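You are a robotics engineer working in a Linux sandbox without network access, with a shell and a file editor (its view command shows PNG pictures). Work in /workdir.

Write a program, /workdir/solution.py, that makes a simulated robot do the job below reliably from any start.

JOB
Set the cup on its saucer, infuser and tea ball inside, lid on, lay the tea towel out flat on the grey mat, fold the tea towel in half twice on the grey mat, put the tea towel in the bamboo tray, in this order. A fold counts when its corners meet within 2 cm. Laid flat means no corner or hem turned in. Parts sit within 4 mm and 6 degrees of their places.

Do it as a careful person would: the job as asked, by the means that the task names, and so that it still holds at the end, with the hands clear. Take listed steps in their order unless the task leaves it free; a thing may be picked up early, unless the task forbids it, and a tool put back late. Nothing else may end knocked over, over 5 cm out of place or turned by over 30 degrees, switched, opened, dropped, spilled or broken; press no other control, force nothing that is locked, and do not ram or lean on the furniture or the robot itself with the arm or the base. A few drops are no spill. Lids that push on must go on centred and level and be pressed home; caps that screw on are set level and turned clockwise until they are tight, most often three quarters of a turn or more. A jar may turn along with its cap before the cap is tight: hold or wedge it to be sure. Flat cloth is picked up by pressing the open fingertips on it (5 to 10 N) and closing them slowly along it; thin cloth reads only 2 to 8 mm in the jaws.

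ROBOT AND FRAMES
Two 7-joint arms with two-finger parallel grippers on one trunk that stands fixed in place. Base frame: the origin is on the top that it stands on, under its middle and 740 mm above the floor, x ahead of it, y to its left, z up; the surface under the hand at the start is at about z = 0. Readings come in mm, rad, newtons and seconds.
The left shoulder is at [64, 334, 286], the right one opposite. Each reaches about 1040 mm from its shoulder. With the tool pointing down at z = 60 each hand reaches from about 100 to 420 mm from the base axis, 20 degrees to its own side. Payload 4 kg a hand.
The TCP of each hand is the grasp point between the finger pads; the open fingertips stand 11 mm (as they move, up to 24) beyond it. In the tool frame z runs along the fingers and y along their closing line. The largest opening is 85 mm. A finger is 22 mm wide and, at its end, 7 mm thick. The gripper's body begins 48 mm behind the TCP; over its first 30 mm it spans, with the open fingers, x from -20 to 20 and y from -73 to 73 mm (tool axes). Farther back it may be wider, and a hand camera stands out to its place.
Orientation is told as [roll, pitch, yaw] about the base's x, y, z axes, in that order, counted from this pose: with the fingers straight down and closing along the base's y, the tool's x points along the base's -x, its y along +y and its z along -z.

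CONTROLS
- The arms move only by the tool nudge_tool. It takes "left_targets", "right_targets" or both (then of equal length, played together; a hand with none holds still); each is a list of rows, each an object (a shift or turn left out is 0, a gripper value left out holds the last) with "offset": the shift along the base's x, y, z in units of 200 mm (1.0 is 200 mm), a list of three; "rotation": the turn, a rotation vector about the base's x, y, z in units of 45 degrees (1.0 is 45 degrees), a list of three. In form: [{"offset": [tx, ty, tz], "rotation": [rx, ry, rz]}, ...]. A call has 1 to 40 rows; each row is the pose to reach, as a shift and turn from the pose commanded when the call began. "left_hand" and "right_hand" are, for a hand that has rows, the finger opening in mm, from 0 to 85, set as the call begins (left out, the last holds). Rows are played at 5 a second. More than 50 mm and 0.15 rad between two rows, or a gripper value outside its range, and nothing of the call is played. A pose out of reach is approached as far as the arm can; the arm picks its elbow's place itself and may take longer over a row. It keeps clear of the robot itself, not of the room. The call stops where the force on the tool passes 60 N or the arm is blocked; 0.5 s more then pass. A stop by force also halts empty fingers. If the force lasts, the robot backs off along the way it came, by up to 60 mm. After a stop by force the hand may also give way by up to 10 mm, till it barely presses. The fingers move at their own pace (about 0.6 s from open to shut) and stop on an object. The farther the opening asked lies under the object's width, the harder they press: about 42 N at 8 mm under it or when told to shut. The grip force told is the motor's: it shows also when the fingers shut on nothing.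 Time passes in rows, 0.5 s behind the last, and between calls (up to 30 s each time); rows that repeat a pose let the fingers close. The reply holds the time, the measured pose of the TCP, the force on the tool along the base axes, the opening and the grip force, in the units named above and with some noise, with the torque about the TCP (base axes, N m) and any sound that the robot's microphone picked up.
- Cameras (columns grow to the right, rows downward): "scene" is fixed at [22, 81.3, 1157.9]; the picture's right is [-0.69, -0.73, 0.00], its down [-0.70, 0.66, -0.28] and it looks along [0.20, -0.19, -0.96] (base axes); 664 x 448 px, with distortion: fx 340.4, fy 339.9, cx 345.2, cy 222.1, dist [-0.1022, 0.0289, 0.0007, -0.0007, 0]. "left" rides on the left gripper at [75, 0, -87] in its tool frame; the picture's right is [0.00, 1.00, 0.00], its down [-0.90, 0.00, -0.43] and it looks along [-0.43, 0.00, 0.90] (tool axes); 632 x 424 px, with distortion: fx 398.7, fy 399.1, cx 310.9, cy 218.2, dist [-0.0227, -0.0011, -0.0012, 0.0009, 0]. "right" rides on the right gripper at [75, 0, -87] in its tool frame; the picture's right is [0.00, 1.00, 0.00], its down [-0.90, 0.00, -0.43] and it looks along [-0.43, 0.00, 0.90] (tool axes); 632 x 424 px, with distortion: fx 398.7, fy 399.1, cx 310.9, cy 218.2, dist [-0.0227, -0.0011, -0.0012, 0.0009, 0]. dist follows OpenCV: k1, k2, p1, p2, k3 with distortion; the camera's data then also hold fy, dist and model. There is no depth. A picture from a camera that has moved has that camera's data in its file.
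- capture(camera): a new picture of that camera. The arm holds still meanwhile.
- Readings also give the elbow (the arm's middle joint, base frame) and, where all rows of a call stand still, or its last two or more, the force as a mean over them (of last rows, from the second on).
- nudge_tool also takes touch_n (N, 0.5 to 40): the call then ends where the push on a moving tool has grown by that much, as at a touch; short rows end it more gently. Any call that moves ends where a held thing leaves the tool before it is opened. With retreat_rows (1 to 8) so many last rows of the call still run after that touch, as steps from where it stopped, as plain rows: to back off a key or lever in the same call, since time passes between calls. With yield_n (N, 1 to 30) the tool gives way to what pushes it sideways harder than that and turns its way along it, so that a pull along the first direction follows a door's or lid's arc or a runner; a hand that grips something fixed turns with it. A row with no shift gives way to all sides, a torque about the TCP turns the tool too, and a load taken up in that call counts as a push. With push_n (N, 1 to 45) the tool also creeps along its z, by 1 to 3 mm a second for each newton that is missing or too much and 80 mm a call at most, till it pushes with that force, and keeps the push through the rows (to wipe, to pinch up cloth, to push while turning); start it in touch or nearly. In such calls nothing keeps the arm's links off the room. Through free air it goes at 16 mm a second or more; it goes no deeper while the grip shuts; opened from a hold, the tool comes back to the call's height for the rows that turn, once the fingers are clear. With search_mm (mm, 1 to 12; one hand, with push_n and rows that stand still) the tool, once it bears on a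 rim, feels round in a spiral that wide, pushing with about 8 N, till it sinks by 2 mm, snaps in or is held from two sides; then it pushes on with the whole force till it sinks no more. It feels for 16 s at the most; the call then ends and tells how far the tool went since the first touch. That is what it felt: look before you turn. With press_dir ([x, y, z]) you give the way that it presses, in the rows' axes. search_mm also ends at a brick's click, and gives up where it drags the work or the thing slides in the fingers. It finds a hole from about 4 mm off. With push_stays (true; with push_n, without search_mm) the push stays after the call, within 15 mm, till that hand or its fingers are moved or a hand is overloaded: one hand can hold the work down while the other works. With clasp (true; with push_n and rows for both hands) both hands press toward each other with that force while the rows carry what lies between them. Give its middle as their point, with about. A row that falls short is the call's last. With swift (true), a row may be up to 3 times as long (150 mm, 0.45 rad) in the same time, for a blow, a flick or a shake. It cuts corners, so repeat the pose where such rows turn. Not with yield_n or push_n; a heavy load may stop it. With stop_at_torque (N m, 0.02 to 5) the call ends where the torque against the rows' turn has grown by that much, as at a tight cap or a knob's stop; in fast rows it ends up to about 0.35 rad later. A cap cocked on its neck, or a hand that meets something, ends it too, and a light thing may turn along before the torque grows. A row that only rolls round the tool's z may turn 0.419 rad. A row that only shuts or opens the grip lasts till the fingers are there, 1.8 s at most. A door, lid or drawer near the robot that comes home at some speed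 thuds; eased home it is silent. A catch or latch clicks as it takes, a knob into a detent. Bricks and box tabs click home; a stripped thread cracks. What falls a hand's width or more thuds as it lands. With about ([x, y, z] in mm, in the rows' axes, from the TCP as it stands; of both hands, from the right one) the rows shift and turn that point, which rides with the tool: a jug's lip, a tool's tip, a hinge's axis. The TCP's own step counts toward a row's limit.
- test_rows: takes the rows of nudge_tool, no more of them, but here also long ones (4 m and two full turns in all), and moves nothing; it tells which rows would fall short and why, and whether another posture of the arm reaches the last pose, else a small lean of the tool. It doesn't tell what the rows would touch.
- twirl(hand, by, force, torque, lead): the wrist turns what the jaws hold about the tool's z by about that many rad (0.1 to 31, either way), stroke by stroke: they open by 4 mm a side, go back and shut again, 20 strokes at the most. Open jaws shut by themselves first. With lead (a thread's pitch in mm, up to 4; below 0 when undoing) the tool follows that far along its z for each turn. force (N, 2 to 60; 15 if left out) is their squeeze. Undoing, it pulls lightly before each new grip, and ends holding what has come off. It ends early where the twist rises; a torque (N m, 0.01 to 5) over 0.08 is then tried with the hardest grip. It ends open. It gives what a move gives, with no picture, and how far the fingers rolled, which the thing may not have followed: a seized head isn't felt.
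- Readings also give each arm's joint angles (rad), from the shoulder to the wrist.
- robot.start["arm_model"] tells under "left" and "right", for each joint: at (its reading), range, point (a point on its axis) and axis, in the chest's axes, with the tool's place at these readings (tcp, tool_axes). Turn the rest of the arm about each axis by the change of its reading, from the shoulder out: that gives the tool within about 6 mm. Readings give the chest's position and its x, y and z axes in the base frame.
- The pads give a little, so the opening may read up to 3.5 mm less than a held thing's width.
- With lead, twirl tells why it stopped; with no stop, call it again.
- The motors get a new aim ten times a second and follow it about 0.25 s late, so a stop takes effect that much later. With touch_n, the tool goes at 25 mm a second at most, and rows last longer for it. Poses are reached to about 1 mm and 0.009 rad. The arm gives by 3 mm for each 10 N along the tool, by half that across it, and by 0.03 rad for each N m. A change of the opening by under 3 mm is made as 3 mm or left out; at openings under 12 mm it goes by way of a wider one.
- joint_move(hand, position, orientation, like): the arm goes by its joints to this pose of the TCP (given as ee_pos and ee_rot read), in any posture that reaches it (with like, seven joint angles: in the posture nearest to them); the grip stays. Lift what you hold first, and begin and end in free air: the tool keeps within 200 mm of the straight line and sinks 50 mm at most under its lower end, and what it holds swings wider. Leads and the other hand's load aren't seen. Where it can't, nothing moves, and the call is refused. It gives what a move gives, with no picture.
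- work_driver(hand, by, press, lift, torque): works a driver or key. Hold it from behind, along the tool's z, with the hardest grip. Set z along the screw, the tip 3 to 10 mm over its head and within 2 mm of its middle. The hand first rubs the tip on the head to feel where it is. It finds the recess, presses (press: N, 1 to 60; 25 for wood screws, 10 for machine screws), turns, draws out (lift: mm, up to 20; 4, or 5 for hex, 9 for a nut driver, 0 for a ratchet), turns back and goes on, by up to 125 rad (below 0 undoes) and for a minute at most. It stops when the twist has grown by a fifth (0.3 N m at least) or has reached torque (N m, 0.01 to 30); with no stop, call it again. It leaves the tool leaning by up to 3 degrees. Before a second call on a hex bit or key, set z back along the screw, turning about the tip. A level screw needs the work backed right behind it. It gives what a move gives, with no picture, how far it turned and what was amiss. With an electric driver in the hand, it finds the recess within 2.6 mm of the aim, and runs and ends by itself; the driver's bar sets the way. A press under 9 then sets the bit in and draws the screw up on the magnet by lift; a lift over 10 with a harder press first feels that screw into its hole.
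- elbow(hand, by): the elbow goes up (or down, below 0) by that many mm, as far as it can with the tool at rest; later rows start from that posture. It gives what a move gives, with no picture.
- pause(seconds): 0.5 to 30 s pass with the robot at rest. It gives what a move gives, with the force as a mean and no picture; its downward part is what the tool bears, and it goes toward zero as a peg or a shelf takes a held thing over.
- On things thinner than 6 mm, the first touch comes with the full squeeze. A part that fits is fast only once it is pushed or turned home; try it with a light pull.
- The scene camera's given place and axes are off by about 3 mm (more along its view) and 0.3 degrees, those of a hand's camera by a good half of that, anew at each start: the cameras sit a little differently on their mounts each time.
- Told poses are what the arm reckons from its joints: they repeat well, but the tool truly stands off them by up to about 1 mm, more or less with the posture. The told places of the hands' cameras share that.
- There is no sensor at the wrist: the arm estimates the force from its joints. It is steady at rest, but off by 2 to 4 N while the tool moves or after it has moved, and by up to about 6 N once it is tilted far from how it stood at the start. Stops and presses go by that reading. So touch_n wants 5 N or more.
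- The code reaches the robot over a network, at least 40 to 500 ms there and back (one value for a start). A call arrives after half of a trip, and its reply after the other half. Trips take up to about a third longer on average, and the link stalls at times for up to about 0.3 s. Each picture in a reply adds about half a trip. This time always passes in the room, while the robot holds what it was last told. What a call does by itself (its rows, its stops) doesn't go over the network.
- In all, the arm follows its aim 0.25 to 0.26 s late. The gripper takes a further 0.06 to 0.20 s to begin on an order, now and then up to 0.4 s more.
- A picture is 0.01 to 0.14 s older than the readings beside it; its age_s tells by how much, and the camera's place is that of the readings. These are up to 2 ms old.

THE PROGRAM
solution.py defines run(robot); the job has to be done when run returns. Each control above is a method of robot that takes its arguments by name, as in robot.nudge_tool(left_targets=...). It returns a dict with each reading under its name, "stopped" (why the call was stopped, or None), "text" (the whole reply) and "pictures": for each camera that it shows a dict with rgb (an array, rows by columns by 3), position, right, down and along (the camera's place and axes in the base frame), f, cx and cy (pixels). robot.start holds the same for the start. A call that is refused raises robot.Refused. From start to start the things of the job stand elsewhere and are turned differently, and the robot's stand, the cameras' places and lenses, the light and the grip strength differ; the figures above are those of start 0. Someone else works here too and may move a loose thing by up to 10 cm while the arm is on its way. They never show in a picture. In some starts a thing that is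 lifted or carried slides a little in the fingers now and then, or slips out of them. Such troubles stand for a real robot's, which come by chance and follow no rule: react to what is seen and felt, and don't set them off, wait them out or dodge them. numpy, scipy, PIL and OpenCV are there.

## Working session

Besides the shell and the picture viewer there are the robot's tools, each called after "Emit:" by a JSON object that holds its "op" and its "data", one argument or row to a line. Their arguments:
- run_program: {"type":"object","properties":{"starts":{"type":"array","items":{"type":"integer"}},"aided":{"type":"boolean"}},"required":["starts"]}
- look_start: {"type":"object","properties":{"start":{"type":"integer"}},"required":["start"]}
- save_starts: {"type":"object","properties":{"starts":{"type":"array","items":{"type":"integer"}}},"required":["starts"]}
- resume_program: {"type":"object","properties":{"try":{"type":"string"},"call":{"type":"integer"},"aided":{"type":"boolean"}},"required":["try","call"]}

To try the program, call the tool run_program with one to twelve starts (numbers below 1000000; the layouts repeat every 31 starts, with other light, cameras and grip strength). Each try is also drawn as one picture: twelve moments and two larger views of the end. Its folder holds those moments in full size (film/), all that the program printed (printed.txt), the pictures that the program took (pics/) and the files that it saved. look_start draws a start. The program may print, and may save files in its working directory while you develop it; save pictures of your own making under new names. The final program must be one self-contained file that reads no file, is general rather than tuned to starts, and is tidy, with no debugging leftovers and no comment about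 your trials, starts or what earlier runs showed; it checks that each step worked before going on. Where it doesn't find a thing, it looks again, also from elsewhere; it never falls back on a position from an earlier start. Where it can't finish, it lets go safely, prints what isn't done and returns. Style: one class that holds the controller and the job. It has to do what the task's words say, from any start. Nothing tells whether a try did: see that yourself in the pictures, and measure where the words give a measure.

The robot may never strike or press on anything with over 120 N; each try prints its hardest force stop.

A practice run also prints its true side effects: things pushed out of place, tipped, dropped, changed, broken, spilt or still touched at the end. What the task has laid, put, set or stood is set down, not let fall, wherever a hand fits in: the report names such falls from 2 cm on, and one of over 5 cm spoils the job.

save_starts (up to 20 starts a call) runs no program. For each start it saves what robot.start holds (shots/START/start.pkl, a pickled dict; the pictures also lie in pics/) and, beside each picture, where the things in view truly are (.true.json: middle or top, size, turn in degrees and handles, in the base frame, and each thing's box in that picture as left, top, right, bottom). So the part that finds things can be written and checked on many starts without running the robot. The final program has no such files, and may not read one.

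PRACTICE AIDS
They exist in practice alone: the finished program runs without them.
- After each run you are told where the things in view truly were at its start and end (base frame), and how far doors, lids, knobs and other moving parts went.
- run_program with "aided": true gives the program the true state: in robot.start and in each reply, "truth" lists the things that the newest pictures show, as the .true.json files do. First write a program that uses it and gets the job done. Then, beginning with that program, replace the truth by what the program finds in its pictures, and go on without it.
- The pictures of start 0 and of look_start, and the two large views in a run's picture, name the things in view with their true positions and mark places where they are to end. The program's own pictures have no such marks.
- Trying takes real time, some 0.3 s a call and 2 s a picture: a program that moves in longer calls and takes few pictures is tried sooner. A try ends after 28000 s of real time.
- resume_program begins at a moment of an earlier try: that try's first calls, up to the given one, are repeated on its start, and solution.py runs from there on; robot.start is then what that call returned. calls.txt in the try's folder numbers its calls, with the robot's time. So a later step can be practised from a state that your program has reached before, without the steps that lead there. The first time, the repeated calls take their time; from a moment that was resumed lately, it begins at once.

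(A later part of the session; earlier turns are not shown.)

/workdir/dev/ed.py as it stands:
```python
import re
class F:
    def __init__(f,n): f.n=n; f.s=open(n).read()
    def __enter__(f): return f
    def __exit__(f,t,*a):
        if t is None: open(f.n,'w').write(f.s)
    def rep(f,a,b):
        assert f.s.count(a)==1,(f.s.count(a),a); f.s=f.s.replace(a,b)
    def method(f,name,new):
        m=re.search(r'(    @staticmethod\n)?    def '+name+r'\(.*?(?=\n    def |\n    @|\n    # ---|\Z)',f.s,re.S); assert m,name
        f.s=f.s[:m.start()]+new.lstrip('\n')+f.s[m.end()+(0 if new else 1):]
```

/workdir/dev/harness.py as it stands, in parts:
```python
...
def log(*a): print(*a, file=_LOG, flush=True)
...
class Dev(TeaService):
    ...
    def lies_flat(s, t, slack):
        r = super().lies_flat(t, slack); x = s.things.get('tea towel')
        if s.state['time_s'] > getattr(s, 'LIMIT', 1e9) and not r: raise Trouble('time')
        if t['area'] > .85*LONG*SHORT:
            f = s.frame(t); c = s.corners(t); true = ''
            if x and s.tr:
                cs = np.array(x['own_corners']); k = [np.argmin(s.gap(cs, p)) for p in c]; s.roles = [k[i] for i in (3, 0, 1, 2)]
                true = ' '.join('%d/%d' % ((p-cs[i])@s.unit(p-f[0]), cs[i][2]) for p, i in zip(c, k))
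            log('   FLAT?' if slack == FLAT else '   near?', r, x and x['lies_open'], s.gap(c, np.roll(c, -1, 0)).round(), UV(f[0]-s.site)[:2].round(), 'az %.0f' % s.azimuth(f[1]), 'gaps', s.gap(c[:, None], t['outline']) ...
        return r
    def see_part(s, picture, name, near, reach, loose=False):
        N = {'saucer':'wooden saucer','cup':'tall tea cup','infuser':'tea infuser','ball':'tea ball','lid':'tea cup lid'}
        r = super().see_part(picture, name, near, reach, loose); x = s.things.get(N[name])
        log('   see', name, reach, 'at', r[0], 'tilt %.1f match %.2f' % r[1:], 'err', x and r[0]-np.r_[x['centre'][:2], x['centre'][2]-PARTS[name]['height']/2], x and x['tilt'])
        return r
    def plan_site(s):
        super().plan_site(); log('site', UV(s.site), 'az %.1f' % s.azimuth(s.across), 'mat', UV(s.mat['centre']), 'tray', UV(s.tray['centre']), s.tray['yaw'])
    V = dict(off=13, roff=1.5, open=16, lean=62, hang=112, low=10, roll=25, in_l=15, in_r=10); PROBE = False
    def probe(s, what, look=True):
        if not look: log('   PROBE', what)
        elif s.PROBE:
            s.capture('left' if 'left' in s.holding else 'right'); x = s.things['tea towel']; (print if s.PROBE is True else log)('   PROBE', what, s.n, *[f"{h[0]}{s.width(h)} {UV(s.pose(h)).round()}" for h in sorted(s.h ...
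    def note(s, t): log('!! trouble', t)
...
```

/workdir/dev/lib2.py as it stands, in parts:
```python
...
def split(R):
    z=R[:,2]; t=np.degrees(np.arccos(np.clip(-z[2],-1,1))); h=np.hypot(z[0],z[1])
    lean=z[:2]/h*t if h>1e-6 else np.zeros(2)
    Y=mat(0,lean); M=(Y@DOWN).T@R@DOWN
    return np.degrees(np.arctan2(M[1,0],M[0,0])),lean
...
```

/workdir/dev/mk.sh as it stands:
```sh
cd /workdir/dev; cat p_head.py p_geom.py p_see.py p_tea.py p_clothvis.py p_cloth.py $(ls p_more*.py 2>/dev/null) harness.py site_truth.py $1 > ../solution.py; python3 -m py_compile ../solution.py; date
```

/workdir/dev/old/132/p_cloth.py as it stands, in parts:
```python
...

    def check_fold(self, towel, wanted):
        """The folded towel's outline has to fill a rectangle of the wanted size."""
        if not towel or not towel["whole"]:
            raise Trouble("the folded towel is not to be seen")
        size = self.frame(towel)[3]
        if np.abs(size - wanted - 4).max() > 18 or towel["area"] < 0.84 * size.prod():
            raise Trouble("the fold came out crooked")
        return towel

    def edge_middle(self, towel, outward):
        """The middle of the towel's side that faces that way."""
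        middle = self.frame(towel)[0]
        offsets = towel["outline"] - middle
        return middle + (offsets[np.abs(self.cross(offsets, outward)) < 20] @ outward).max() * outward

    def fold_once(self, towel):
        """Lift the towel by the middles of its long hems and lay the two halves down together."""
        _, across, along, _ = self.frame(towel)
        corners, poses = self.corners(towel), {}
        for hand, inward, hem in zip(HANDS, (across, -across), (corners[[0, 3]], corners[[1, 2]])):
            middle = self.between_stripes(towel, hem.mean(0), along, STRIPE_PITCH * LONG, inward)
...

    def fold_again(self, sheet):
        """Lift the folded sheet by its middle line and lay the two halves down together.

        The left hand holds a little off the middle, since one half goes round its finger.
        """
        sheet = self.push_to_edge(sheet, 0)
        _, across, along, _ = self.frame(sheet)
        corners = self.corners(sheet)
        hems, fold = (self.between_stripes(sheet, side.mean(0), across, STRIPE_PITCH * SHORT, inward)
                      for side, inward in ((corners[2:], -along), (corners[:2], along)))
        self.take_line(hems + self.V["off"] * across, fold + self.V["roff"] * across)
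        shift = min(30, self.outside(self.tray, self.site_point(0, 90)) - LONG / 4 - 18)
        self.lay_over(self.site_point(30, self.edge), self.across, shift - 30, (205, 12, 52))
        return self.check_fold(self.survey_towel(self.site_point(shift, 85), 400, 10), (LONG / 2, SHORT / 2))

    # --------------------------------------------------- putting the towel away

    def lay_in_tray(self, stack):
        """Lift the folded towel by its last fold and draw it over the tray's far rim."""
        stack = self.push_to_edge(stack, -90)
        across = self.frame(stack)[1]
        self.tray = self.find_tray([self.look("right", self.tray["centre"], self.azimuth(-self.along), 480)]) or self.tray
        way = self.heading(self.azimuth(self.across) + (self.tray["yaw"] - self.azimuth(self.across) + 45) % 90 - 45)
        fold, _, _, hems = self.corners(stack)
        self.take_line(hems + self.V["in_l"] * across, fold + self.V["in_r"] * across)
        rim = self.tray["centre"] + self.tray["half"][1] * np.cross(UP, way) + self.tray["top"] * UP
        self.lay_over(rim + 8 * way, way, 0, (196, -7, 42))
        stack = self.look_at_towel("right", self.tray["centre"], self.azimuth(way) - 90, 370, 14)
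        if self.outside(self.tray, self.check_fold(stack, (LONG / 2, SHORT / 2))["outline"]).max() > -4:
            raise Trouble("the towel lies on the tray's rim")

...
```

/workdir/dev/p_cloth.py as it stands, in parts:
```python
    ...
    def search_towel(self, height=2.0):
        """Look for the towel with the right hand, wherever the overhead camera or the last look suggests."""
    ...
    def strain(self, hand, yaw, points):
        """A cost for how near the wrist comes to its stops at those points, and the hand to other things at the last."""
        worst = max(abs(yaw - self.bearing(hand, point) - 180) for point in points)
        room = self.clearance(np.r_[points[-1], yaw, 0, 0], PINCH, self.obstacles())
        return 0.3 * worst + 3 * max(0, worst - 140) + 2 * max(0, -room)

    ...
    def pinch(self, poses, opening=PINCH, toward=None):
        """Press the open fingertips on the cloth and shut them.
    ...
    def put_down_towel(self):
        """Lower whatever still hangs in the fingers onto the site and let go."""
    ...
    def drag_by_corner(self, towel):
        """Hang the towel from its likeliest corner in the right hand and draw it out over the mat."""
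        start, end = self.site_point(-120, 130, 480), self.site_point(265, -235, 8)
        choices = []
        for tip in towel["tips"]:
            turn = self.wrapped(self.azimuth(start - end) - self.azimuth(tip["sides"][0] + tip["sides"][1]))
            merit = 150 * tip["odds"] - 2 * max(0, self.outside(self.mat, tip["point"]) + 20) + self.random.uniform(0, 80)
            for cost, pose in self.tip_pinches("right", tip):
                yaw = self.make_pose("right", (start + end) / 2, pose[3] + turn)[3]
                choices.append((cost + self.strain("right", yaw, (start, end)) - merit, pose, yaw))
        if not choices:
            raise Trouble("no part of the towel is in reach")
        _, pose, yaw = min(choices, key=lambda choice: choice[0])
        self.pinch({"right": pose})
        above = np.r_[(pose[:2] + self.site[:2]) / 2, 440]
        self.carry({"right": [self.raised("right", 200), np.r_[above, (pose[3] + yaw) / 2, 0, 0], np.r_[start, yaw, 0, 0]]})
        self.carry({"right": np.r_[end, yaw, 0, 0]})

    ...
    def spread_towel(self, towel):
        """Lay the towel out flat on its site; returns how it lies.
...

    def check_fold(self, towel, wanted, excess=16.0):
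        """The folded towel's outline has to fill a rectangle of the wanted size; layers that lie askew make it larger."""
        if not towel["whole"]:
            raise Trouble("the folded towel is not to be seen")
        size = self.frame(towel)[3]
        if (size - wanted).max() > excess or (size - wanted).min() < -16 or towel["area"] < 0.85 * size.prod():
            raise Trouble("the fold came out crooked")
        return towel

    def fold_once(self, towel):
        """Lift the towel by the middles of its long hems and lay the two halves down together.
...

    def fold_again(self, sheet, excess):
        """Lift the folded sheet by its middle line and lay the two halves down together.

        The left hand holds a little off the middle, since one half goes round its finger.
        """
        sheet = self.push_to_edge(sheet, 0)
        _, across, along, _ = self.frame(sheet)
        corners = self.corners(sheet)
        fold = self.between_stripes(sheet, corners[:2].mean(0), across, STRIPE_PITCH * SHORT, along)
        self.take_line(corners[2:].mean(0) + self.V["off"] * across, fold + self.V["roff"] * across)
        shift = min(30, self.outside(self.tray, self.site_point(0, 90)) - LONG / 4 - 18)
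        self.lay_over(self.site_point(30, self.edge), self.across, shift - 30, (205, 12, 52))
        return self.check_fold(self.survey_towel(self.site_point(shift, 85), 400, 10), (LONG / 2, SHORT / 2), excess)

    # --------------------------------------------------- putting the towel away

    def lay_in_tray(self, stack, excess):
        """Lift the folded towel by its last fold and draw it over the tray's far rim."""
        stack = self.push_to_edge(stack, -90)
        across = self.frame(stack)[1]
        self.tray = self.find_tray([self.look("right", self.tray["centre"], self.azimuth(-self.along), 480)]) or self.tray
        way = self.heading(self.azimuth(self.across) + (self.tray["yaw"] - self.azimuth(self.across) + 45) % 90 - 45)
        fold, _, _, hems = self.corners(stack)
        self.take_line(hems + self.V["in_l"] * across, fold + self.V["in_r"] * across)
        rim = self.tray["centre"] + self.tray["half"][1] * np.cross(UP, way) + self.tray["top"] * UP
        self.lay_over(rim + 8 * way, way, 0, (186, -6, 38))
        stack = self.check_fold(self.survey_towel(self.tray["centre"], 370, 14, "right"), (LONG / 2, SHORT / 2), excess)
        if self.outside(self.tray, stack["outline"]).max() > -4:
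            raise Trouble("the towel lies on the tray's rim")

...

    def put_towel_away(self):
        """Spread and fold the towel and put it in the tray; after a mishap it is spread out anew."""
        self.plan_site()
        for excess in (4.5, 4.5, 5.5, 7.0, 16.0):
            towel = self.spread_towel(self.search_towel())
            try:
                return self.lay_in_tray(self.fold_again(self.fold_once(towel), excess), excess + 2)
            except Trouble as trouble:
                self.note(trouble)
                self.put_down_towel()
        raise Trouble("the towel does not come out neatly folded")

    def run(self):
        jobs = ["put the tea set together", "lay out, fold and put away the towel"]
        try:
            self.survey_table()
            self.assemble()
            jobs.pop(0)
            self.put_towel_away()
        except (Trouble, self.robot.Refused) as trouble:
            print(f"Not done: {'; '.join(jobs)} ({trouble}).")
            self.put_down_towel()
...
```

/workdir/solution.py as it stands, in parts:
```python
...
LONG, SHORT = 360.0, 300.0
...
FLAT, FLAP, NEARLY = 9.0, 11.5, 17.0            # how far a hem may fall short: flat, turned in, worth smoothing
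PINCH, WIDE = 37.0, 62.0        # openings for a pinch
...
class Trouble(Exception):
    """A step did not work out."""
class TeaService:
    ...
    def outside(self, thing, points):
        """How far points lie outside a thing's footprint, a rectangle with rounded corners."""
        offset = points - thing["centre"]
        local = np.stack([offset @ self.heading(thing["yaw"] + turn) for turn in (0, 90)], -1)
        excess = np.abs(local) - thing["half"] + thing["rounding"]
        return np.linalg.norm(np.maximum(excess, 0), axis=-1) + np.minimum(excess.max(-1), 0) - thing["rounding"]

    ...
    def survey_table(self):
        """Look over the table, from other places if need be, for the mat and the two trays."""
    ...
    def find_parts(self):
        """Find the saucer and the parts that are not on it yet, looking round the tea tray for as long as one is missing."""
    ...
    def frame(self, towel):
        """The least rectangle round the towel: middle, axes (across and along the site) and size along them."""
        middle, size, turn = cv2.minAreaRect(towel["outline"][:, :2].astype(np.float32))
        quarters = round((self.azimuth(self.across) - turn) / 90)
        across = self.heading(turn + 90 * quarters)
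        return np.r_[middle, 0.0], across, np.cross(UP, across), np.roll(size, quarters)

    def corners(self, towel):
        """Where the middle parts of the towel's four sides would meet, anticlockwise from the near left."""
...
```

```bash
cd /workdir/dev; python3 - <<'E'
from ed import F
with F('p_cloth.py') as f:
    f.rep('''choices.append((cost + self.strain("right", yaw, (start, end)) - merit, pose, yaw))''','''choices.append((cost + self.strain("right", yaw, (start, end)) - merit, pose, yaw))''')
    f.rep('''        self.pinch({"right": pose})
        above''','''        self.pinch({"right": pose}, towel.get("pinch", PINCH))
        above''')
    f.method('check_fold','''
    def check_fold(self, towel, wanted):
        """The folded towel's outline has to fill a rectangle of about the wanted size."""
        if not towel["whole"]:
            raise Trouble("the folded towel is not to be seen")
        size = self.frame(towel)[3]
        if np.abs(size - wanted - 4).max() > 22 or towel["area"] < 0.8 * size.prod():
            raise Trouble("the fold came out crooked")
        return towel

    def mismatch(self, stack):
        """How much larger than a quarter of the towel the stack is; layers that lie askew make it so."""
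        return (self.frame(stack)[3] - [LONG / 2, SHORT / 2]).max()

    def by_top_layer(self, stack):
        """The stack, with no tip to take but one just inside its open corner, where a narrow pinch lifts the top layer."""
        _, across, along, _ = self.frame(stack)
        tip = {"point": self.corners(stack)[3] + 11 * (across - along), "sides": [-along, across], "score": 0.0, "odds": 0.0}
        return dict(stack, tips=[tip], pinch=self.V["narrow"])
''')
    f.rep("def fold_again(self, sheet, excess):","def fold_again(self, sheet):")
    f.rep("(LONG / 2, SHORT / 2), excess)\n\n    # ---","(LONG / 2, SHORT / 2))\n\n    # ---")
    f.rep("def lay_in_tray(self, stack, excess):","def lay_in_tray(self, stack):")
    f.rep('''(LONG / 2, SHORT / 2), excess)
        if self.outside(self.tray, stack["outline"]).max() > -4:
            raise Trouble("the towel lies on the tray's rim")
''','''(LONG / 2, SHORT / 2))
        if self.outside(self.tray, stack["outline"]).max() > -4:
            raise Trouble("the towel lies on the tray's rim")
        return stack
''')
    f.method('put_towel_away','''
    def put_towel_away(self):
        """Spread and fold the towel and put it in the tray. If its corners do not meet, it is spread out anew."""
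        self.plan_site()
        towel = self.search_towel()
        for allowed in self.V["allowed"]:
            towel = self.spread_towel(towel)
            try:
                stack = self.fold_again(self.fold_once(towel))
                if self.mismatch(stack) < allowed:
                    stack = self.lay_in_tray(stack)
                    if self.mismatch(stack) < allowed + 2 and not self.again():
                        return
                self.note("the corners do not meet")
                towel = self.by_top_layer(stack)
            except Trouble as trouble:
                self.note(trouble)
                self.put_down_towel()
                towel = self.search_towel()
        raise Trouble("the towel does not come out neatly folded")
''')
with F('harness.py') as f:
    f.rep("in_r=10); PROBE = False","in_r=10, narrow=24, allowed=(4.5, 4.5, 5.5, 7, 16)); PROBE = False\n    def again(s): log('!! GOOD'); return s.state['time_s'] < getattr(s, 'AGAIN', 0)")
    f.rep("> getattr(s, 'LIMIT', 1e9) and not r:","> getattr(s, 'LIMIT', 1e9) and slack != FLAT:")
E
cat > z1.py <<'E'
def experiment(s):
    n=int(os.getcwd().split('start')[-1]); s.PROBE=2
    s.V=dict(s.V,**[dict(narrow=24),dict(narrow=33)][n%2]); log('>> variant',s.V['narrow'])
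    s.LIMIT=500; s.AGAIN=390; s.survey_table(); s.find_parts()
    try: s.put_towel_away()
    except Trouble as t: s.note(t); s.put_down_towel()
    log('DONE',s.state['time_s'])
E
bash mk.sh z1.py; python3 - <<'E'
import re
s=open('/workdir/solution.py').read()
try:
    import pyflakes
except Exception as e: print('no pyflakes')
print(re.findall(r'self\.(?:edge_middle|turn_round)',s))
E
```

```text
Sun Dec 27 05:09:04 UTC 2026
no pyflakes
[]
```

Emit:
{"op": "run_program", "data": {
  "starts": [125,129,131,134,148,154,157,164,170,175,180,183],
  "aided": true
}}

```text
start 125: the program ran to its end; ended at 568 s after 254 calls; force stops 0; side effects: none; picture: runs/138_start125/film.png
truly, at the start (base frame, mm): wooden saucer middle [117.0, -133.0, 8.0], turned -60.0 degrees; tall tea cup middle [160.0, 39.0, 39.0], turned 42.0 degrees; tea infuser middle [99.0, 108.0, 29.0], turned 42.0 degrees; tea ball middle [170.0, 171.0, 16.0], turned 42.0 degrees; tea cup lid middle [231.0, 103.0, 19.0], turned 42.0 degrees; tea towel middle [531.0, -667.0, 18.0], its own corners [[549.0, -780.0, 1.0], [497.0, -696.0, 3.0], [507.0, -511.0, 1.0], [498.0, -713.0, 6.0]], 20% lying open; grey mat top [300.0, -223.0, 0.0], turned 135.0 degrees; towel basket top [629.0, -344.0, 4.0], turned 134.0 degrees; bamboo tray middle [629.0, -344.0, 14.0], turned 134.0 degrees; black tray middle [164.0, 103.0, 7.0], turned 132.0 degrees
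truly, at the end (base frame, mm): wooden saucer middle [117.0, -133.0, 8.0], turned -60.0 degrees; tall tea cup middle [160.0, 39.0, 39.0], turned 42.0 degrees; tea infuser middle [99.0, 108.0, 29.0], turned 42.0 degrees; tea ball middle [170.0, 171.0, 16.0], turned 42.0 degrees; tea cup lid middle [231.0, 103.0, 19.0], turned 42.0 degrees; tea towel middle [242.0, -337.0, 7.0], its own corners [[337.0, -237.0, 5.0], [262.0, -481.0, 6.0], [236.0, -489.0, 1.0], [328.0, -229.0, 10.0]], 35% lying open; grey mat top [300.0, -223.0, 0.0], turned 135.0 degrees; towel basket top [629.0, -344.0, 4.0], turned 134.0 degrees; bamboo tray middle [629.0, -344.0, 14.0], turned 134.0 degrees

start 129: the program ran to its end; ended at 503 s after 219 calls; force stops 0; side effects: none; picture: runs/138_start129/film.png
truly, at the start (base frame, mm): wooden saucer middle [135.0, -119.0, 8.0], turned 115.0 degrees; tall tea cup middle [181.0, 44.0, 39.0], turned 46.0 degrees; tea infuser middle [115.0, 108.0, 29.0], turned 46.0 degrees; tea ball middle [180.0, 176.0, 16.0], turned 46.0 degrees; tea cup lid middle [247.0, 113.0, 19.0], turned 46.0 degrees; tea towel middle [475.0, -642.0, 17.0], its own corners [[579.0, -726.0, 1.0], [470.0, -665.0, 1.0], [389.0, -542.0, 1.0], [386.0, -724.0, 1.0]], 32% lying open; grey mat top [300.0, -223.0, 0.0], turned 135.0 degrees; towel basket top [623.0, -352.0, 4.0], turned 133.0 degrees; bamboo tray middle [623.0, -352.0, 14.0], turned 133.0 degrees
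truly, at the end (base frame, mm): wooden saucer middle [135.0, -119.0, 8.0], turned 115.0 degrees; tall tea cup middle [181.0, 44.0, 39.0], turned 46.0 degrees; tea infuser middle [115.0, 108.0, 29.0], turned 46.0 degrees; tea ball middle [180.0, 176.0, 16.0], turned 46.0 degrees; tea cup lid middle [247.0, 113.0, 19.0], turned 46.0 degrees; tea towel middle [324.0, -174.0, 2.0], its own corners [[354.0, -402.0, 8.0], [175.0, -225.0, 13.0], [296.0, 54.0, 12.0], [538.0, -108.0, 3.0]], 96% lying open; grey mat top [300.0, -223.0, 0.0], turned 135.0 degrees; towel basket top [623.0, -352.0, 4.0], turned 133.0 degrees; bamboo tray middle [623.0, -352.0, 14.0], turned 133.0 degrees

start 131: the program ran to its end; ended at 595 s after 242 calls; force stops 0; side effects: none; picture: runs/138_start131/film.png
truly, at the start (base frame, mm): wooden saucer middle [73.0, -134.0, 8.0], turned -56.0 degrees; tall tea cup middle [213.0, 26.0, 39.0], turned 48.0 degrees; tea infuser middle [145.0, 87.0, 29.0], turned 48.0 degrees; tea ball middle [208.0, 158.0, 16.0], turned 48.0 degrees; tea cup lid middle [276.0, 97.0, 19.0], turned 48.0 degrees; tea towel middle [500.0, -614.0, 22.0], its own corners [[539.0, -705.0, 1.0], [477.0, -616.0, 1.0], [482.0, -472.0, 2.0], [453.0, -681.0, 22.0]], 19% lying open; grey mat top [300.0, -223.0, 0.0], turned 135.0 degrees; towel basket top [606.0, -327.0, 4.0], turned 138.0 degrees; bamboo tray middle [606.0, -327.0, 14.0], turned 138.0 degrees
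truly, at the end (base frame, mm): wooden saucer middle [73.0, -134.0, 8.0], turned -56.0 degrees; tall tea cup middle [213.0, 26.0, 39.0], turned 48.0 degrees; tea infuser middle [145.0, 87.0, 29.0], turned 48.0 degrees; tea ball middle [208.0, 158.0, 16.0], turned 48.0 degrees; tea cup lid middle [276.0, 97.0, 19.0], turned 48.0 degrees; tea towel middle [336.0, -177.0, 2.0], its own corners [[339.0, 54.0, 1.0], [560.0, -137.0, 1.0], [324.0, -403.0, 1.0], [113.0, -219.0, 8.0]], 98% lying open; grey mat top [300.0, -223.0, 0.0], turned 135.0 degrees; towel basket top [606.0, -327.0, 4.0], turned 138.0 degrees; bamboo tray middle [606.0, -327.0, 14.0], turned 138.0 degrees

start 134: the program ran to its end; ended at 502 s after 235 calls; force stops 0; side effects: none; picture: runs/138_start134/film.png
truly, at the start (base frame, mm): wooden saucer middle [89.0, -119.0, 8.0], turned -100.0 degrees; tall tea cup middle [209.0, 31.0, 39.0], turned 59.0 degrees; tea infuser middle [131.0, 78.0, 29.0], turned 59.0 degrees; tea ball middle [179.0, 159.0, 16.0], turned 59.0 degrees; tea cup lid middle [258.0, 112.0, 19.0], turned 59.0 degrees; tea towel middle [581.0, -656.0, 18.0], its own corners [[640.0, -762.0, 1.0], [571.0, -669.0, 1.0], [521.0, -505.0, 1.0], [599.0, -690.0, 46.0]], 21% lying open; grey mat top [300.0, -223.0, 0.0], turned 135.0 degrees; towel basket top [621.0, -339.0, 4.0], turned 136.0 degrees; black tray middle [194.0, 92.0, 7.0], turned 149.0 degrees; bamboo tray middle [621.0, -339.0, 14.0], turned 136.0 degrees
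truly, at the end (base frame, mm): wooden saucer middle [89.0, -119.0, 8.0], turned -100.0 degrees; tall tea cup middle [209.0, 31.0, 39.0], turned 59.0 degrees; tea infuser middle [131.0, 78.0, 29.0], turned 59.0 degrees; tea ball middle [179.0, 159.0, 16.0], turned 59.0 degrees; tea cup lid middle [258.0, 112.0, 19.0], turned 59.0 degrees; tea towel middle [353.0, -170.0, 2.0], its own corners [[342.0, -393.0, 14.0], [134.0, -200.0, 6.0], [374.0, 52.0, 17.0], [572.0, -141.0, 10.0]], 97% lying open; grey mat top [300.0, -223.0, 0.0], turned 135.0 degrees; towel basket top [621.0, -339.0, 4.0], turned 136.0 degrees; bamboo tray middle [621.0, -339.0, 14.0], turned 136.0 degrees

start 148: the program ran to its end; ended at 413 s after 168 calls; force stops 0; side effects: none; picture: runs/138_start148/film.png
truly, at the start (base frame, mm): wooden saucer middle [113.0, -56.0, 8.0], turned -45.0 degrees; tall tea cup middle [181.0, 75.0, 39.0], turned 44.0 degrees; tea infuser middle [117.0, 141.0, 29.0], turned 44.0 degrees; tea ball middle [186.0, 207.0, 16.0], turned 44.0 degrees; tea cup lid middle [250.0, 140.0, 19.0], turned 44.0 degrees; tea towel middle [510.0, -555.0, 20.0], its own corners [[589.0, -675.0, 1.0], [495.0, -571.0, 1.0], [466.0, -434.0, 1.0], [534.0, -566.0, 44.0]], 19% lying open; grey mat top [300.0, -152.0, 0.0], turned 135.0 degrees; towel basket top [616.0, -257.0, 4.0], turned 133.0 degrees; black tray middle [182.0, 138.0, 7.0], turned 134.0 degrees; bamboo tray middle [616.0, -257.0, 14.0], turned 133.0 degrees
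truly, at the end (base frame, mm): wooden saucer middle [113.0, -56.0, 8.0], turned -45.0 degrees; tall tea cup middle [181.0, 75.0, 39.0], turned 44.0 degrees; tea infuser middle [117.0, 141.0, 29.0], turned 44.0 degrees; tea ball middle [186.0, 207.0, 16.0], turned 44.0 degrees; tea cup lid middle [250.0, 140.0, 19.0], turned 44.0 degrees; tea towel middle [610.0, -256.0, 9.0], its own corners [[595.0, -143.0, 5.0], [601.0, -144.0, 5.0], [598.0, -152.0, 11.0], [582.0, -155.0, 5.0]], 26% lying open; grey mat top [300.0, -152.0, 0.0], turned 135.0 degrees; towel basket top [617.0, -258.0, 4.0], turned 132.0 degrees; bamboo tray middle [617.0, -258.0, 14.0], turned 132.0 degrees; black tray middle [182.0, 138.0, 7.0], turned 134.0 degrees

start 154: the program ran to its end; ended at 603 s after 238 calls; force stops 0; side effects: none; picture: runs/138_start154/film.png
truly, at the start (base frame, mm): wooden saucer middle [72.0, -138.0, 8.0], turned 92.0 degrees; tall tea cup middle [141.0, 71.0, 39.0], turned 31.0 degrees; tea infuser middle [93.0, 150.0, 29.0], turned 31.0 degrees; tea ball middle [175.0, 199.0, 16.0], turned 31.0 degrees; tea cup lid middle [222.0, 120.0, 19.0], turned 31.0 degrees; tea towel middle [528.0, -610.0, 17.0], its own corners [[578.0, -713.0, 1.0], [507.0, -654.0, 4.0], [507.0, -433.0, 1.0], [470.0, -657.0, 1.0]], 28% lying open; grey mat top [265.0, -187.0, 0.0], turned 135.0 degrees; towel basket top [580.0, -311.0, 4.0], turned 135.0 degrees; bamboo tray middle [580.0, -311.0, 14.0], turned 135.0 degrees
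truly, at the end (base frame, mm): wooden saucer middle [72.0, -138.0, 8.0], turned 92.0 degrees; tall tea cup middle [141.0, 71.0, 39.0], turned 31.0 degrees; tea infuser middle [93.0, 150.0, 29.0], turned 31.0 degrees; tea ball middle [175.0, 199.0, 16.0], turned 31.0 degrees; tea cup lid middle [222.0, 120.0, 19.0], turned 31.0 degrees; tea towel middle [249.0, -360.0, 7.0], its own corners [[397.0, -470.0, 1.0], [226.0, -466.0, 32.0], [175.0, -154.0, 8.0], [277.0, -383.0, 5.0]], 35% lying open; grey mat top [265.0, -187.0, 0.0], turned 135.0 degrees; towel basket top [580.0, -315.0, 4.0], turned 135.0 degrees; black tray middle [156.0, 133.0, 7.0], turned 121.0 degrees

start 157: the program ran to its end; ended at 596 s after 266 calls; force stops 1, the hardest at 60 N; side effects: none; picture: runs/138_start157/film.png
truly, at the start (base frame, mm): wooden saucer middle [89.0, -151.0, 8.0], turned -84.0 degrees; tall tea cup middle [197.0, 22.0, 39.0], turned 53.0 degrees; tea infuser middle [124.0, 77.0, 29.0], turned 53.0 degrees; tea ball middle [182.0, 153.0, 16.0], turned 53.0 degrees; tea cup lid middle [255.0, 97.0, 19.0], turned 53.0 degrees; tea towel middle [506.0, -640.0, 26.0], its own corners [[569.0, -730.0, 1.0], [549.0, -663.0, 1.0], [432.0, -496.0, 1.0], [510.0, -682.0, 46.0]], 17% lying open; grey mat top [301.0, -223.0, 0.0], turned 135.0 degrees; towel basket top [617.0, -324.0, 4.0], turned 136.0 degrees; bamboo tray middle [617.0, -324.0, 14.0], turned 136.0 degrees
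truly, at the end (base frame, mm): wooden saucer middle [89.0, -151.0, 8.0], turned -84.0 degrees; tall tea cup middle [197.0, 22.0, 39.0], turned 53.0 degrees; tea infuser middle [124.0, 77.0, 29.0], turned 53.0 degrees; tea ball middle [182.0, 153.0, 16.0], turned 53.0 degrees; tea cup lid middle [255.0, 97.0, 19.0], turned 53.0 degrees; tea towel middle [404.0, -178.0, 10.0], its own corners [[481.0, -291.0, 17.0], [258.0, -168.0, 16.0], [412.0, -73.0, 1.0], [385.0, -281.0, 17.0]], 39% lying open; grey mat top [301.0, -223.0, 0.0], turned 135.0 degrees; towel basket top [612.0, -330.0, 4.0], turned 134.0 degrees; bamboo tray middle [612.0, -330.0, 14.0], turned 134.0 degrees

start 164: the program ran to its end; ended at 502 s after 210 calls; force stops 0; side effects: none; picture: runs/138_start164/film.png
truly, at the start (base frame, mm): wooden saucer middle [82.0, -120.0, 8.0], turned -179.0 degrees; tall tea cup middle [169.0, 15.0, 39.0], turned 46.0 degrees; tea infuser middle [103.0, 79.0, 29.0], turned 46.0 degrees; tea ball middle [169.0, 147.0, 16.0], turned 46.0 degrees; tea cup lid middle [235.0, 83.0, 19.0], turned 46.0 degrees; tea towel middle [512.0, -631.0, 20.0], its own corners [[523.0, -735.0, 1.0], [479.0, -658.0, 1.0], [503.0, -496.0, 1.0], [513.0, -653.0, 36.0]], 21% lying open; grey mat top [300.0, -223.0, 0.0], turned 135.0 degrees; towel basket top [596.0, -318.0, 4.0], turned 131.0 degrees; bamboo tray middle [596.0, -318.0, 14.0], turned 131.0 degrees; black tray middle [168.0, 78.0, 7.0], turned 136.0 degrees
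truly, at the end (base frame, mm): wooden saucer middle [82.0, -120.0, 8.0], turned -179.0 degrees; tall tea cup middle [169.0, 15.0, 39.0], turned 46.0 degrees; tea infuser middle [103.0, 79.0, 29.0], turned 46.0 degrees; tea ball middle [169.0, 147.0, 16.0], turned 46.0 degrees; tea cup lid middle [235.0, 83.0, 19.0], turned 46.0 degrees; tea towel middle [267.0, -353.0, 6.0], its own corners [[441.0, -318.0, 32.0], [320.0, -505.0, 1.0], [322.0, -377.0, 2.0], [178.0, -168.0, 9.0]], 57% lying open; grey mat top [300.0, -223.0, 0.0], turned 135.0 degrees; black tray middle [168.0, 78.0, 7.0], turned 136.0 degrees

start 170: the program ran to its end; ended at 526 s after 228 calls; force stops 0; side effects: none; picture: runs/138_start170/film.png
truly, at the start (base frame, mm): wooden saucer middle [115.0, -112.0, 8.0], turned 29.0 degrees; tall tea cup middle [182.0, 23.0, 39.0], turned 44.0 degrees; tea infuser middle [118.0, 89.0, 29.0], turned 44.0 degrees; tea ball middle [187.0, 155.0, 16.0], turned 44.0 degrees; tea cup lid middle [250.0, 89.0, 19.0], turned 44.0 degrees; tea towel middle [480.0, -566.0, 25.0], its own corners [[539.0, -680.0, 1.0], [490.0, -581.0, 1.0], [450.0, -434.0, 1.0], [402.0, -579.0, 50.0]], 19% lying open; grey mat top [300.0, -223.0, 0.0], turned 135.0 degrees; towel basket top [642.0, -355.0, 4.0], turned 137.0 degrees; bamboo tray middle [642.0, -355.0, 14.0], turned 137.0 degrees
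truly, at the end (base frame, mm): wooden saucer middle [115.0, -112.0, 8.0], turned 29.0 degrees; tall tea cup middle [182.0, 23.0, 39.0], turned 44.0 degrees; tea infuser middle [118.0, 89.0, 29.0], turned 44.0 degrees; tea ball middle [187.0, 155.0, 16.0], turned 44.0 degrees; tea cup lid middle [250.0, 89.0, 19.0], turned 44.0 degrees; tea towel middle [372.0, -120.0, 12.0], its own corners [[341.0, -27.0, 1.0], [287.0, -160.0, 23.0], [453.0, -194.0, 6.0], [365.0, -59.0, 1.0]], 28% lying open; grey mat top [300.0, -223.0, 0.0], turned 135.0 degrees; towel basket top [642.0, -355.0, 4.0], turned 137.0 degrees; bamboo tray middle [642.0, -355.0, 14.0], turned 137.0 degrees

start 175: the program ran to its end; ended at 520 s after 236 calls; force stops 0; side effects: towel basket was pushed out of place; picture: runs/138_start175/film.png
truly, at the start (base frame, mm): wooden saucer middle [80.0, -138.0, 8.0], turned -50.0 degrees; tall tea cup middle [204.0, 24.0, 39.0], turned 52.0 degrees; tea infuser middle [132.0, 81.0, 29.0], turned 52.0 degrees; tea ball middle [191.0, 156.0, 16.0], turned 52.0 degrees; tea cup lid middle [263.0, 99.0, 19.0], turned 52.0 degrees; tea towel middle [474.0, -576.0, 24.0], its own corners [[553.0, -658.0, 1.0], [464.0, -589.0, 1.0], [400.0, -447.0, 1.0], [462.0, -621.0, 50.0]], 19% lying open; grey mat top [300.0, -223.0, 0.0], turned 135.0 degrees; towel basket top [619.0, -336.0, 4.0], turned 131.0 degrees; bamboo tray middle [619.0, -336.0, 14.0], turned 131.0 degrees
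truly, at the end (base frame, mm): wooden saucer middle [80.0, -138.0, 8.0], turned -50.0 degrees; tall tea cup middle [204.0, 24.0, 39.0], turned 52.0 degrees; tea infuser middle [132.0, 81.0, 29.0], turned 52.0 degrees; tea ball middle [191.0, 156.0, 16.0], turned 52.0 degrees; tea cup lid middle [263.0, 99.0, 19.0], turned 52.0 degrees; tea towel middle [359.0, -333.0, 8.0], its own corners [[381.0, -153.0, 10.0], [397.0, -249.0, 3.0], [393.0, -511.0, 41.0], [382.0, -353.0, 5.0]], 43% lying open; grey mat top [300.0, -223.0, 0.0], turned 135.0 degrees; towel basket top [424.0, -644.0, 4.0], turned 92.0 degrees; black tray middle [197.0, 88.0, 7.0], turned 142.0 degrees

start 180: the program ran to its end; ended at 703 s after 289 calls; force stops 0; side effects: none; picture: runs/138_start180/film.png
truly, at the start (base frame, mm): wooden saucer middle [92.0, -77.0, 8.0], turned 132.0 degrees; tall tea cup middle [188.0, 22.0, 39.0], turned 40.0 degrees; tea infuser middle [129.0, 93.0, 29.0], turned 40.0 degrees; tea ball middle [202.0, 154.0, 16.0], turned 40.0 degrees; tea cup lid middle [261.0, 83.0, 19.0], turned 40.0 degrees; tea towel middle [484.0, -597.0, 17.0], its own corners [[569.0, -718.0, 1.0], [485.0, -611.0, 1.0], [437.0, -438.0, 1.0], [564.0, -557.0, 1.0]], 27% lying open; grey mat top [300.0, -223.0, 0.0], turned 135.0 degrees; towel basket top [622.0, -334.0, 4.0], turned 136.0 degrees; bamboo tray middle [622.0, -334.0, 14.0], turned 136.0 degrees
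truly, at the end (base frame, mm): wooden saucer middle [92.0, -77.0, 8.0], turned 132.0 degrees; tall tea cup middle [188.0, 22.0, 39.0], turned 40.0 degrees; tea infuser middle [129.0, 93.0, 29.0], turned 40.0 degrees; tea ball middle [202.0, 154.0, 16.0], turned 40.0 degrees; tea cup lid middle [261.0, 83.0, 19.0], turned 40.0 degrees; tea towel middle [614.0, -332.0, 11.0], its own corners [[602.0, -233.0, 20.0], [577.0, -230.0, 5.0], [599.0, -223.0, 5.0], [594.0, -229.0, 17.0]], 25% lying open; grey mat top [300.0, -223.0, 0.0], turned 135.0 degrees; towel basket top [623.0, -334.0, 4.0], turned 136.0 degrees; bamboo tray middle [623.0, -334.0, 14.0], turned 136.0 degrees; black tray middle [194.0, 86.0, 7.0], turned 130.0 degrees

start 183: the program ran to its end; ended at 548 s after 222 calls; force stops 0; side effects: none; picture: runs/138_start183/film.png
truly, at the start (base frame, mm): wooden saucer middle [90.0, -145.0, 8.0], turned -174.0 degrees; tall tea cup middle [188.0, 46.0, 39.0], turned 54.0 degrees; tea infuser middle [113.0, 101.0, 29.0], turned 54.0 degrees; tea ball middle [170.0, 177.0, 16.0], turned 54.0 degrees; tea cup lid middle [244.0, 123.0, 19.0], turned 54.0 degrees; tea towel middle [543.0, -613.0, 17.0], its own corners [[595.0, -744.0, 3.0], [531.0, -641.0, 1.0], [484.0, -478.0, 1.0], [607.0, -604.0, 1.0]], 25% lying open; grey mat top [301.0, -223.0, 0.0], turned 135.0 degrees; towel basket top [615.0, -346.0, 4.0], turned 135.0 degrees; bamboo tray middle [615.0, -346.0, 14.0], turned 135.0 degrees; black tray middle [178.0, 109.0, 7.0], turned 144.0 degrees
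truly, at the end (base frame, mm): wooden saucer middle [90.0, -145.0, 8.0], turned -174.0 degrees; tall tea cup middle [188.0, 46.0, 39.0], turned 54.0 degrees; tea infuser middle [113.0, 101.0, 29.0], turned 54.0 degrees; tea ball middle [170.0, 177.0, 16.0], turned 54.0 degrees; tea cup lid middle [244.0, 123.0, 19.0], turned 54.0 degrees; tea towel middle [323.0, -234.0, 5.0], its own corners [[378.0, -65.0, 1.0], [536.0, -246.0, 6.0], [349.0, -313.0, 3.0], [164.0, -268.0, 4.0]], 68% lying open; grey mat top [301.0, -223.0, 0.0], turned 135.0 degrees; towel basket top [615.0, -346.0, 4.0], turned 135.0 degrees; bamboo tray middle [615.0, -346.0, 14.0], turned 135.0 degrees
```

```bash
cd /workdir/dev; python3 brief.py 138 | sed -E 's/ #[0-9]+:([0-9]+)/ \1/g'; cd ../runs; for d in 138_start*; do echo "== ${d#*start}"; grep -E "FLAT\?|near\? True|TRUE (fold|lay)|slant" $d/log.txt | cut -c4-170 ; done
```

```text
125: (33) search 20 DRAG 36 D419 50 S256 94 smooth 95 search 95 95 OK FOLD1 49 spread=38 FOLD2 49 spread=37 49 46 10 25 26 spread=28 !! the corners do not meet DRAG 48 D438 50 L326 86 S233 88 S255 100 smooth 100 OK FOLD1 52 spread=9 FOLD2 51 spread=9 51 47 11 26 27 spread=30 !! the corners do not meet DRAG 40 L309 33 !! no second corner is in reach 35 !! time DONE 567.9 real 2622
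129: (33) search 32 32 DRAG 46 D438 52 S258 89 S264 99 smooth 100 OK FOLD1 50 spread=9 FOLD2 50 spread=19 50 46 12 24 25 spread=20 TRAY 26 spread=23 26 26 24 10 25 27 spread=43 !! the corners do not meet DRAG 48 D467 51 S248 71 S251 92 far catchL S263 96 !! time DONE 502.7 real 2490
131: (33) search 19 DRAG 48 D467 52 S254 95 search 95 95 smooth 97 search 97 97 OK FOLD1 50 spread=12 FOLD2 50 spread=20 51 47 11 24 26 spread=21 TRAY 26 spread=24 26 26 25 10 24 26 spread=28 !! GOOD !! the corners do not meet DRAG 46 D462 47 L319 78 !! no second corner is in reach 81 search 81 81 81 DRAG 52 D454 50 L331 93 S288 98 !! time DONE 594.9 real 2709
134: (24) search 21 DRAG 43 D464 53 S267 94 far S273 98 smooth 100 OK FOLD1 51 spread=6 FOLD2 50 spread=10 50 47 12 25 26 spread=18 TRAY 26 spread=20 26 27 24 10 25 28 spread=34 !! GOOD !! the corners do not meet DRAG !! the towel is not in the fingers 27 search 27 DRAG 23 S191 33 DRAG 45 D450 47 S243 82 S270 97 !! time DONE 502.2 real 2486
148: (24) search 19 DRAG 32 D409 57 S253 81 S211 86 S260 97 smooth 97 OK FOLD1 50 spread=7 FOLD2 50 spread=8 51 47 11 25 26 spread=18 TRAY 25 spread=18 25 25 25 10 25 26 spread=22 !! GOOD DONE 412.3 real 2036
154: (24) search 28 DRAG 41 D456 51 L320 84 S234 85 S229 84 DRAG 48 D441 54 L314 85 S228 84 S272 99 smooth 100 far !! the towel is not in the fingers 98 far catchL S269 100 smooth 100 near S270 97 DRAG 49 D449 52 L309 35 !! no second corner is in reach 35 search 35 !! time DONE 602.1 real 2689
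157: (33) search 17 DRAG 47 D424 51 L303 40 !! no second corner is in reach 41 search 41 41 41 DRAG !! the towel is not in the fingers 41 search 41 41 DRAG 39 S299 87 search 87 87 87 S254 78 DRAG 45 D458 52 L330 88 S230 76 S266 96 smooth 96 far catchR HIT!#188 !! stopped in row 3 (right hand): the force on the tool pass 96 smooth 96 far catchR S268 87 DRAG 39 D431 51 L303 80 SHORT! !! fell short SHORT! 39 !! time DONE 595.5 real 2688
164: (24) search 21 DRAG 52 D440 50 S260 83 S243 92 far catchL S274 91 far S273 98 smooth 99 OK FOLD1 53 spread=8 FOLD2 51 spread=9 50 47 12 25 27 search 27 spread=19 !! the corners do not meet DRAG !! the towel is not in the fingers 27 DRAG 23 SHORT! !! fell short 24 search 24 DRAG 38 L309 56 !! no second corner is in reach 57 search 57 !! time DONE 501.4 real 2495
170: (24) search 19 DRAG !! the towel is not in the fingers 20 search 20 DRAG 41 D385 54 S256 96 smooth 98 search 98 98 OK FOLD1 51 spread=9 FOLD2 50 spread=16 50 47 11 25 26 spread=21 TRAY 27 spread=21 27 26 24 11 24 26 spread=20 !! GOOD !! the corners do not meet DRAG 41 D393 44 L336 64 !! no second corner is in reach 64 search 64 !! the towel is not in the fingers 28 DRAG !! the towel is not in the fingers 28 !! time DONE 525.4 real 2566
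175: (33) search 19 DRAG 32 D399 48 S258 95 smooth 96 far S268 96 smooth 98 OK FOLD1 52 spread=5 FOLD2 50 spread=21 51 47 13 26 27 spread=40 !! the corners do not meet DRAG 24 !! no second corner is in reach 25 search 25 DRAG !! the towel is not in the fingers 25 search 25 DRAG 20 S214 28 DRAG 44 D446 51 S277 34 search 34 34 DRAG 43 !! no second corner is in reach 43 search 43 !! time DONE 519.5 real 2607
180: (24) search 27 DRAG 52 D462 50 S260 95 smooth 97 OK FOLD1 50 spread=23 FOLD2 49 spread=22 49 46 11 25 27 spread=46 !! the corners do not meet DRAG !! the towel is not in the fingers 28 DRAG 37 D410 50 L322 64 !! no second corner is in reach 68 S258 81 S275 91 far S283 97 smooth 98 OK FOLD1 50 spread=13 FOLD2 50 spread=12 49 47 12 24 26 spread=22 TRAY 25 spread=26 25 25 23 11 23 25 spread=29 !! GOOD DONE 702.2 real 2954
183: (33) search 25 DRAG 40 D387 62 S271 95 smooth 96 OK FOLD1 50 spread=8 FOLD2 51 spread=9 51 48 11 25 26 spread=25 !! the corners do not meet DRAG !! stopped in row 3 (right hand): the held thing left the to 26 DRAG 33 D366 71 SHORT! !! fell short 26 DRAG 30 L338 40 !! no second corner is in reach 40 DRAG 37 D434 56 L324 64 S219 68 !! time DONE 547.2 real 2593
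== 125
near? True 0.94 [284. 345. 288. 348.] [-17. -19.] az -39 gaps [0. 1. 4. 1.] 4/14 -2/15 2/5 2/2
FLAT? True 0.95 [285. 348. 287. 345.] [-16. -19.] az -40 gaps [3. 1. 3. 0.] -1/9 -3/10 1/3 -2/2
PROBE slant 6.0
TRUE fold_once spread 38 [[1, 13], [-2, 35], [4, 5]] 0.49 21.0
TRUE fold_again spread 28 [[-3, 1, 14, -13], [4, -15, 8, 3], [1, 10, 4, 2]] 0.26 27.0
near? True 1.0 [293. 355. 298. 354.] [-1.  7.] az -45 gaps [7. 5. 8. 3.] 11/4 6/16 6/1 3/1
FLAT? True 1.0 [297. 356. 297. 355.] [-6. -2.] az -44 gaps [3. 1. 7. 1.] 3/3 0/11 4/1 2/1
PROBE slant 1.1
TRUE fold_once spread 9 [[-6, -8], [4, -1], [2, 2]] 0.52 12.0
TRUE fold_again spread 30 [[-3, 6, -12, 9], [-8, -10, 0, 19], [1, 1, 4, 7]] 0.27 27.0
== 129
near? True 0.99 [290. 351. 296. 355.] [2. 8.] az -44 gaps [1. 3. 1. 4.] 1/13 -1/5 -2/5 9/11
FLAT? True 1.0 [292. 352. 295. 355.] [2. 7.] az -44 gaps [2. 2. 1. 3.] -1/11 -3/3 -1/4 5/8
PROBE slant 0.8
TRUE fold_once spread 9 [[1, 1], [-1, 3], [9, 2]] 0.5 10.0
TRUE fold_again spread 20 [[0, 1, 0, -1], [9, 2, -3, -7], [1, 3, 10, 13]] 0.25 33.0
TRUE lay_in_tray spread 43 [[-7, -7, 12, 2], [18, 10, -19, -9], [5, 7, 12, 9]] 0.27 31.0
== 131
near? True 0.95 [281. 348. 293. 345.] [-12. -15.] az -39 gaps [4. 2. 4. 2.] 3/23 2/16 6/16 3/4
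FLAT? True 0.97 [284. 352. 292. 345.] [-14. -12.] az -40 gaps [5. 1. 1. 2.] -3/11 -1/13 0/9 2/3
PROBE slant 4.5
TRUE fold_once spread 12 [[8, 5], [0, 1], [9, 10]] 0.5 12.0
TRUE fold_again spread 21 [[0, 5, -3, -3], [10, -10, 0, 0], [1, 6, 2, 17]] 0.26 25.0
TRUE lay_in_tray spread 28 [[-5, -4, 0, 10], [14, -4, -9, -1], [5, 9, 10, 23]] 0.26 26.0
== 134
near? True 0.98 [291. 353. 293. 350.] [-6.  3.] az -44 gaps [2. 6. 3. 0.] 1/14 10/16 0/1 -4/1
FLAT? True 1.0 [294. 353. 293. 352.] [-9.  0.] az -44 gaps [0. 2. 1. 1.] 0/11 5/13 -2/1 -5/2
PROBE slant 0.5
TRUE fold_once spread 6 [[-4, -6], [2, 1], [5, 2]] 0.51 12.0
TRUE fold_again spread 18 [[-8, 3, 1, 4], [8, 3, -6, -4], [5, 2, 2, 8]] 0.26 29.0
TRUE lay_in_tray spread 34 [[-10, -1, 7, 5], [15, 5, -14, -6], [9, 8, 5, 10]] 0.28 23.0
== 148
near? True 0.97 [277. 359. 303. 351.] [ 7. 14.] az -47 gaps [3. 5. 3. 6.] 0/1 9/16 4/1 5/1
FLAT? True 0.97 [280. 360. 302. 352.] [ 5. 14.] az -48 gaps [0. 1. 3. 5.] 4/1 5/14 4/1 5/1
PROBE slant 1.2
TRUE fold_once spread 7 [[7, 1], [1, 1], [-1, 1]] 0.5 9.0
TRUE fold_again spread 18 [[0, 4, -2, -2], [9, -9, -1, 1], [1, 1, 1, 3]] 0.26 26.0
TRUE lay_in_tray spread 22 [[-4, -3, 2, 5], [13, -5, -8, 0], [5, 5, 5, 11]] 0.26 25.0
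== 154
near? True 0.99 [294. 352. 293. 352.] [ 8. 16.] az -48 gaps [ 1.  4.  3. 13.] -4/6 4/16 5/1 17/12
FLAT? False 1.0 [295. 353. 292. 352.] [ 9. 16.] az -48 gaps [0. 1. 2. 9.] -6/6 0/13 4/1 13/4
near? True 1.0 [293. 353. 294. 353.] [-16.  -4.] az -40 gaps [14.  3.  1.  2.] 11/11 4/18 4/1 0/1
FLAT? False 1.0 [293. 354. 295. 353.] [-16.  -3.] az -40 gaps [13.  1.  1.  0.] 11/11 -1/12 4/1 0/1
== 157
near? True 0.96 [298. 354. 283. 353.] [-2.  4.] az -43 gaps [ 7.  5. 15.  1.] 11/19 6/16 13/1 0/18
FLAT? False 0.96 [297. 355. 289. 353.] [0. 6.] az -43 gaps [ 2.  1. 12.  3.] 2/13 5/13 11/1 -4/10
near? True 0.96 [296. 354. 289. 353.] [-1.  5.] az -43 gaps [ 2.  1. 12.  2.] 3/13 4/13 9/1 -3/10
FLAT? False 0.96 [296. 354. 290. 353.] [-1.  5.] az -43 gaps [ 1.  1. 12.  2.] 2/13 3/13 9/1 -3/9
== 164
near? True 0.98 [291. 353. 298. 351.] [1. 6.] az -46 gaps [2. 1. 2. 6.] -2/13 7/16 1/1 4/1
FLAT? True 0.99 [294. 356. 298. 352.] [1. 6.] az -46 gaps [2. 0. 2. 2.] -4/6 6/15 1/1 0/1
PROBE slant 2.4
TRUE fold_once spread 8 [[7, 4], [1, 0], [3, 1]] 0.53 9.0
TRUE fold_again spread 19 [[2, 8, -4, -6], [6, -11, 2, 3], [3, 7, 1, 4]] 0.27 23.0
== 170
near? True 0.96 [286. 354. 288. 344.] [-14. -15.] az -38 gaps [3. 4. 4. 3.] -2/16 8/16 4/2 -1/1
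FLAT? True 0.98 [288. 355. 287. 346.] [-18. -15.] az -38 gaps [3. 1. 4. 2.] -5/11 0/13 3/2 -1/1
PROBE slant 4.5
TRUE fold_once spread 9 [[8, 1], [-2, 3], [3, 3]] 0.51 12.0
TRUE fold_again spread 21 [[1, 7, -2, -6], [8, -11, 1, 2], [1, 10, 1, 12]] 0.26 28.0
TRUE lay_in_tray spread 20 [[-1, 2, 2, -3], [11, -8, -3, 0], [6, 10, 11, 16]] 0.26 27.0
== 175
near? True 0.95 [281. 352. 291. 341.] [-10. -13.] az -39 gaps [ 4.  1.  8. 11.] 2/22 5/15 5/1 17/1
FLAT? False 0.96 [284. 353. 290. 342.] [-12. -13.] az -39 gaps [4. 1. 5. 9.] -6/12 1/13 4/1 16/1
near? True 0.96 [292. 345. 292. 352.] [-4.  7.] az -45 gaps [6. 1. 1. 2.] 10/14 4/14 -2/1 -1/1
FLAT? True 0.98 [295. 351. 293. 353.] [-8.  3.] az -45 gaps [3. 0. 0. 0.] 7/15 2/10 -1/1 -2/1
PROBE slant 0.4
TRUE fold_once spread 5 [[-4, -4], [0, 3], [3, 0]] 0.52 10.0
TRUE fold_again spread 40 [[-21, 19, 0, 1], [11, 10, -10, -10], [3, 9, 13, 20]] 0.27 23.0
== 180
near? True 0.95 [283. 350. 294. 347.] [-12. -16.] az -39 gaps [4. 6. 2. 3.] 3/25 11/16 2/8 0/1
FLAT? True 0.97 [288. 354. 292. 349.] [-13. -14.] az -39 gaps [4. 1. 1. 2.] -1/11 5/13 1/5 -1/1
PROBE slant 4.6
TRUE fold_once spread 23 [[5, 2], [4, 22], [3, 5]] 0.5 25.0
TRUE fold_again spread 46 [[0, 8, 10, -18], [6, -16, -12, 22], [1, 4, 5, 10]] 0.27 35.0
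near? True 0.97 [289. 358. 294. 348.] [-5. -2.] az -48 gaps [5. 7. 1. 2.] 4/4 7/1 1/4 2/10
FLAT? True 0.98 [291. 357. 295. 348.] [-5. -3.] az -48 gaps [2. 5. 1. 0.] 0/1 5/1 1/4 -1/9
PROBE slant 3.2
TRUE fold_once spread 13 [[9, 12], [4, 1], [5, 4]] 0.5 17.0
TRUE fold_again spread 22 [[-4, 10, -1, -4], [7, -10, 5, -1], [1, 1, 10, 14]] 0.26 27.0
TRUE lay_in_tray spread 29 [[-12, 1, 1, 10], [11, -8, 0, -2], [5, 5, 17, 20]] 0.25 39.0
== 183
near? True 0.95 [282. 362. 293. 331.] [-10. -13.] az -39 gaps [13.  6.  7.  5.] 39/10 3/1 2/1 2/1
FLAT? True 0.96 [281. 358. 294. 339.] [-14. -16.] az -40 gaps [8. 1. 6. 4.] 13/22 -1/3 0/1 1/1
PROBE slant 2.6
TRUE fold_once spread 8 [[8, 4], [1, 3], [3, 1]] 0.5 13.0
TRUE fold_again spread 25 [[3, 9, -6, -6], [6, -15, 5, 4], [1, 1, 4, 6]] 0.26 37.0
```

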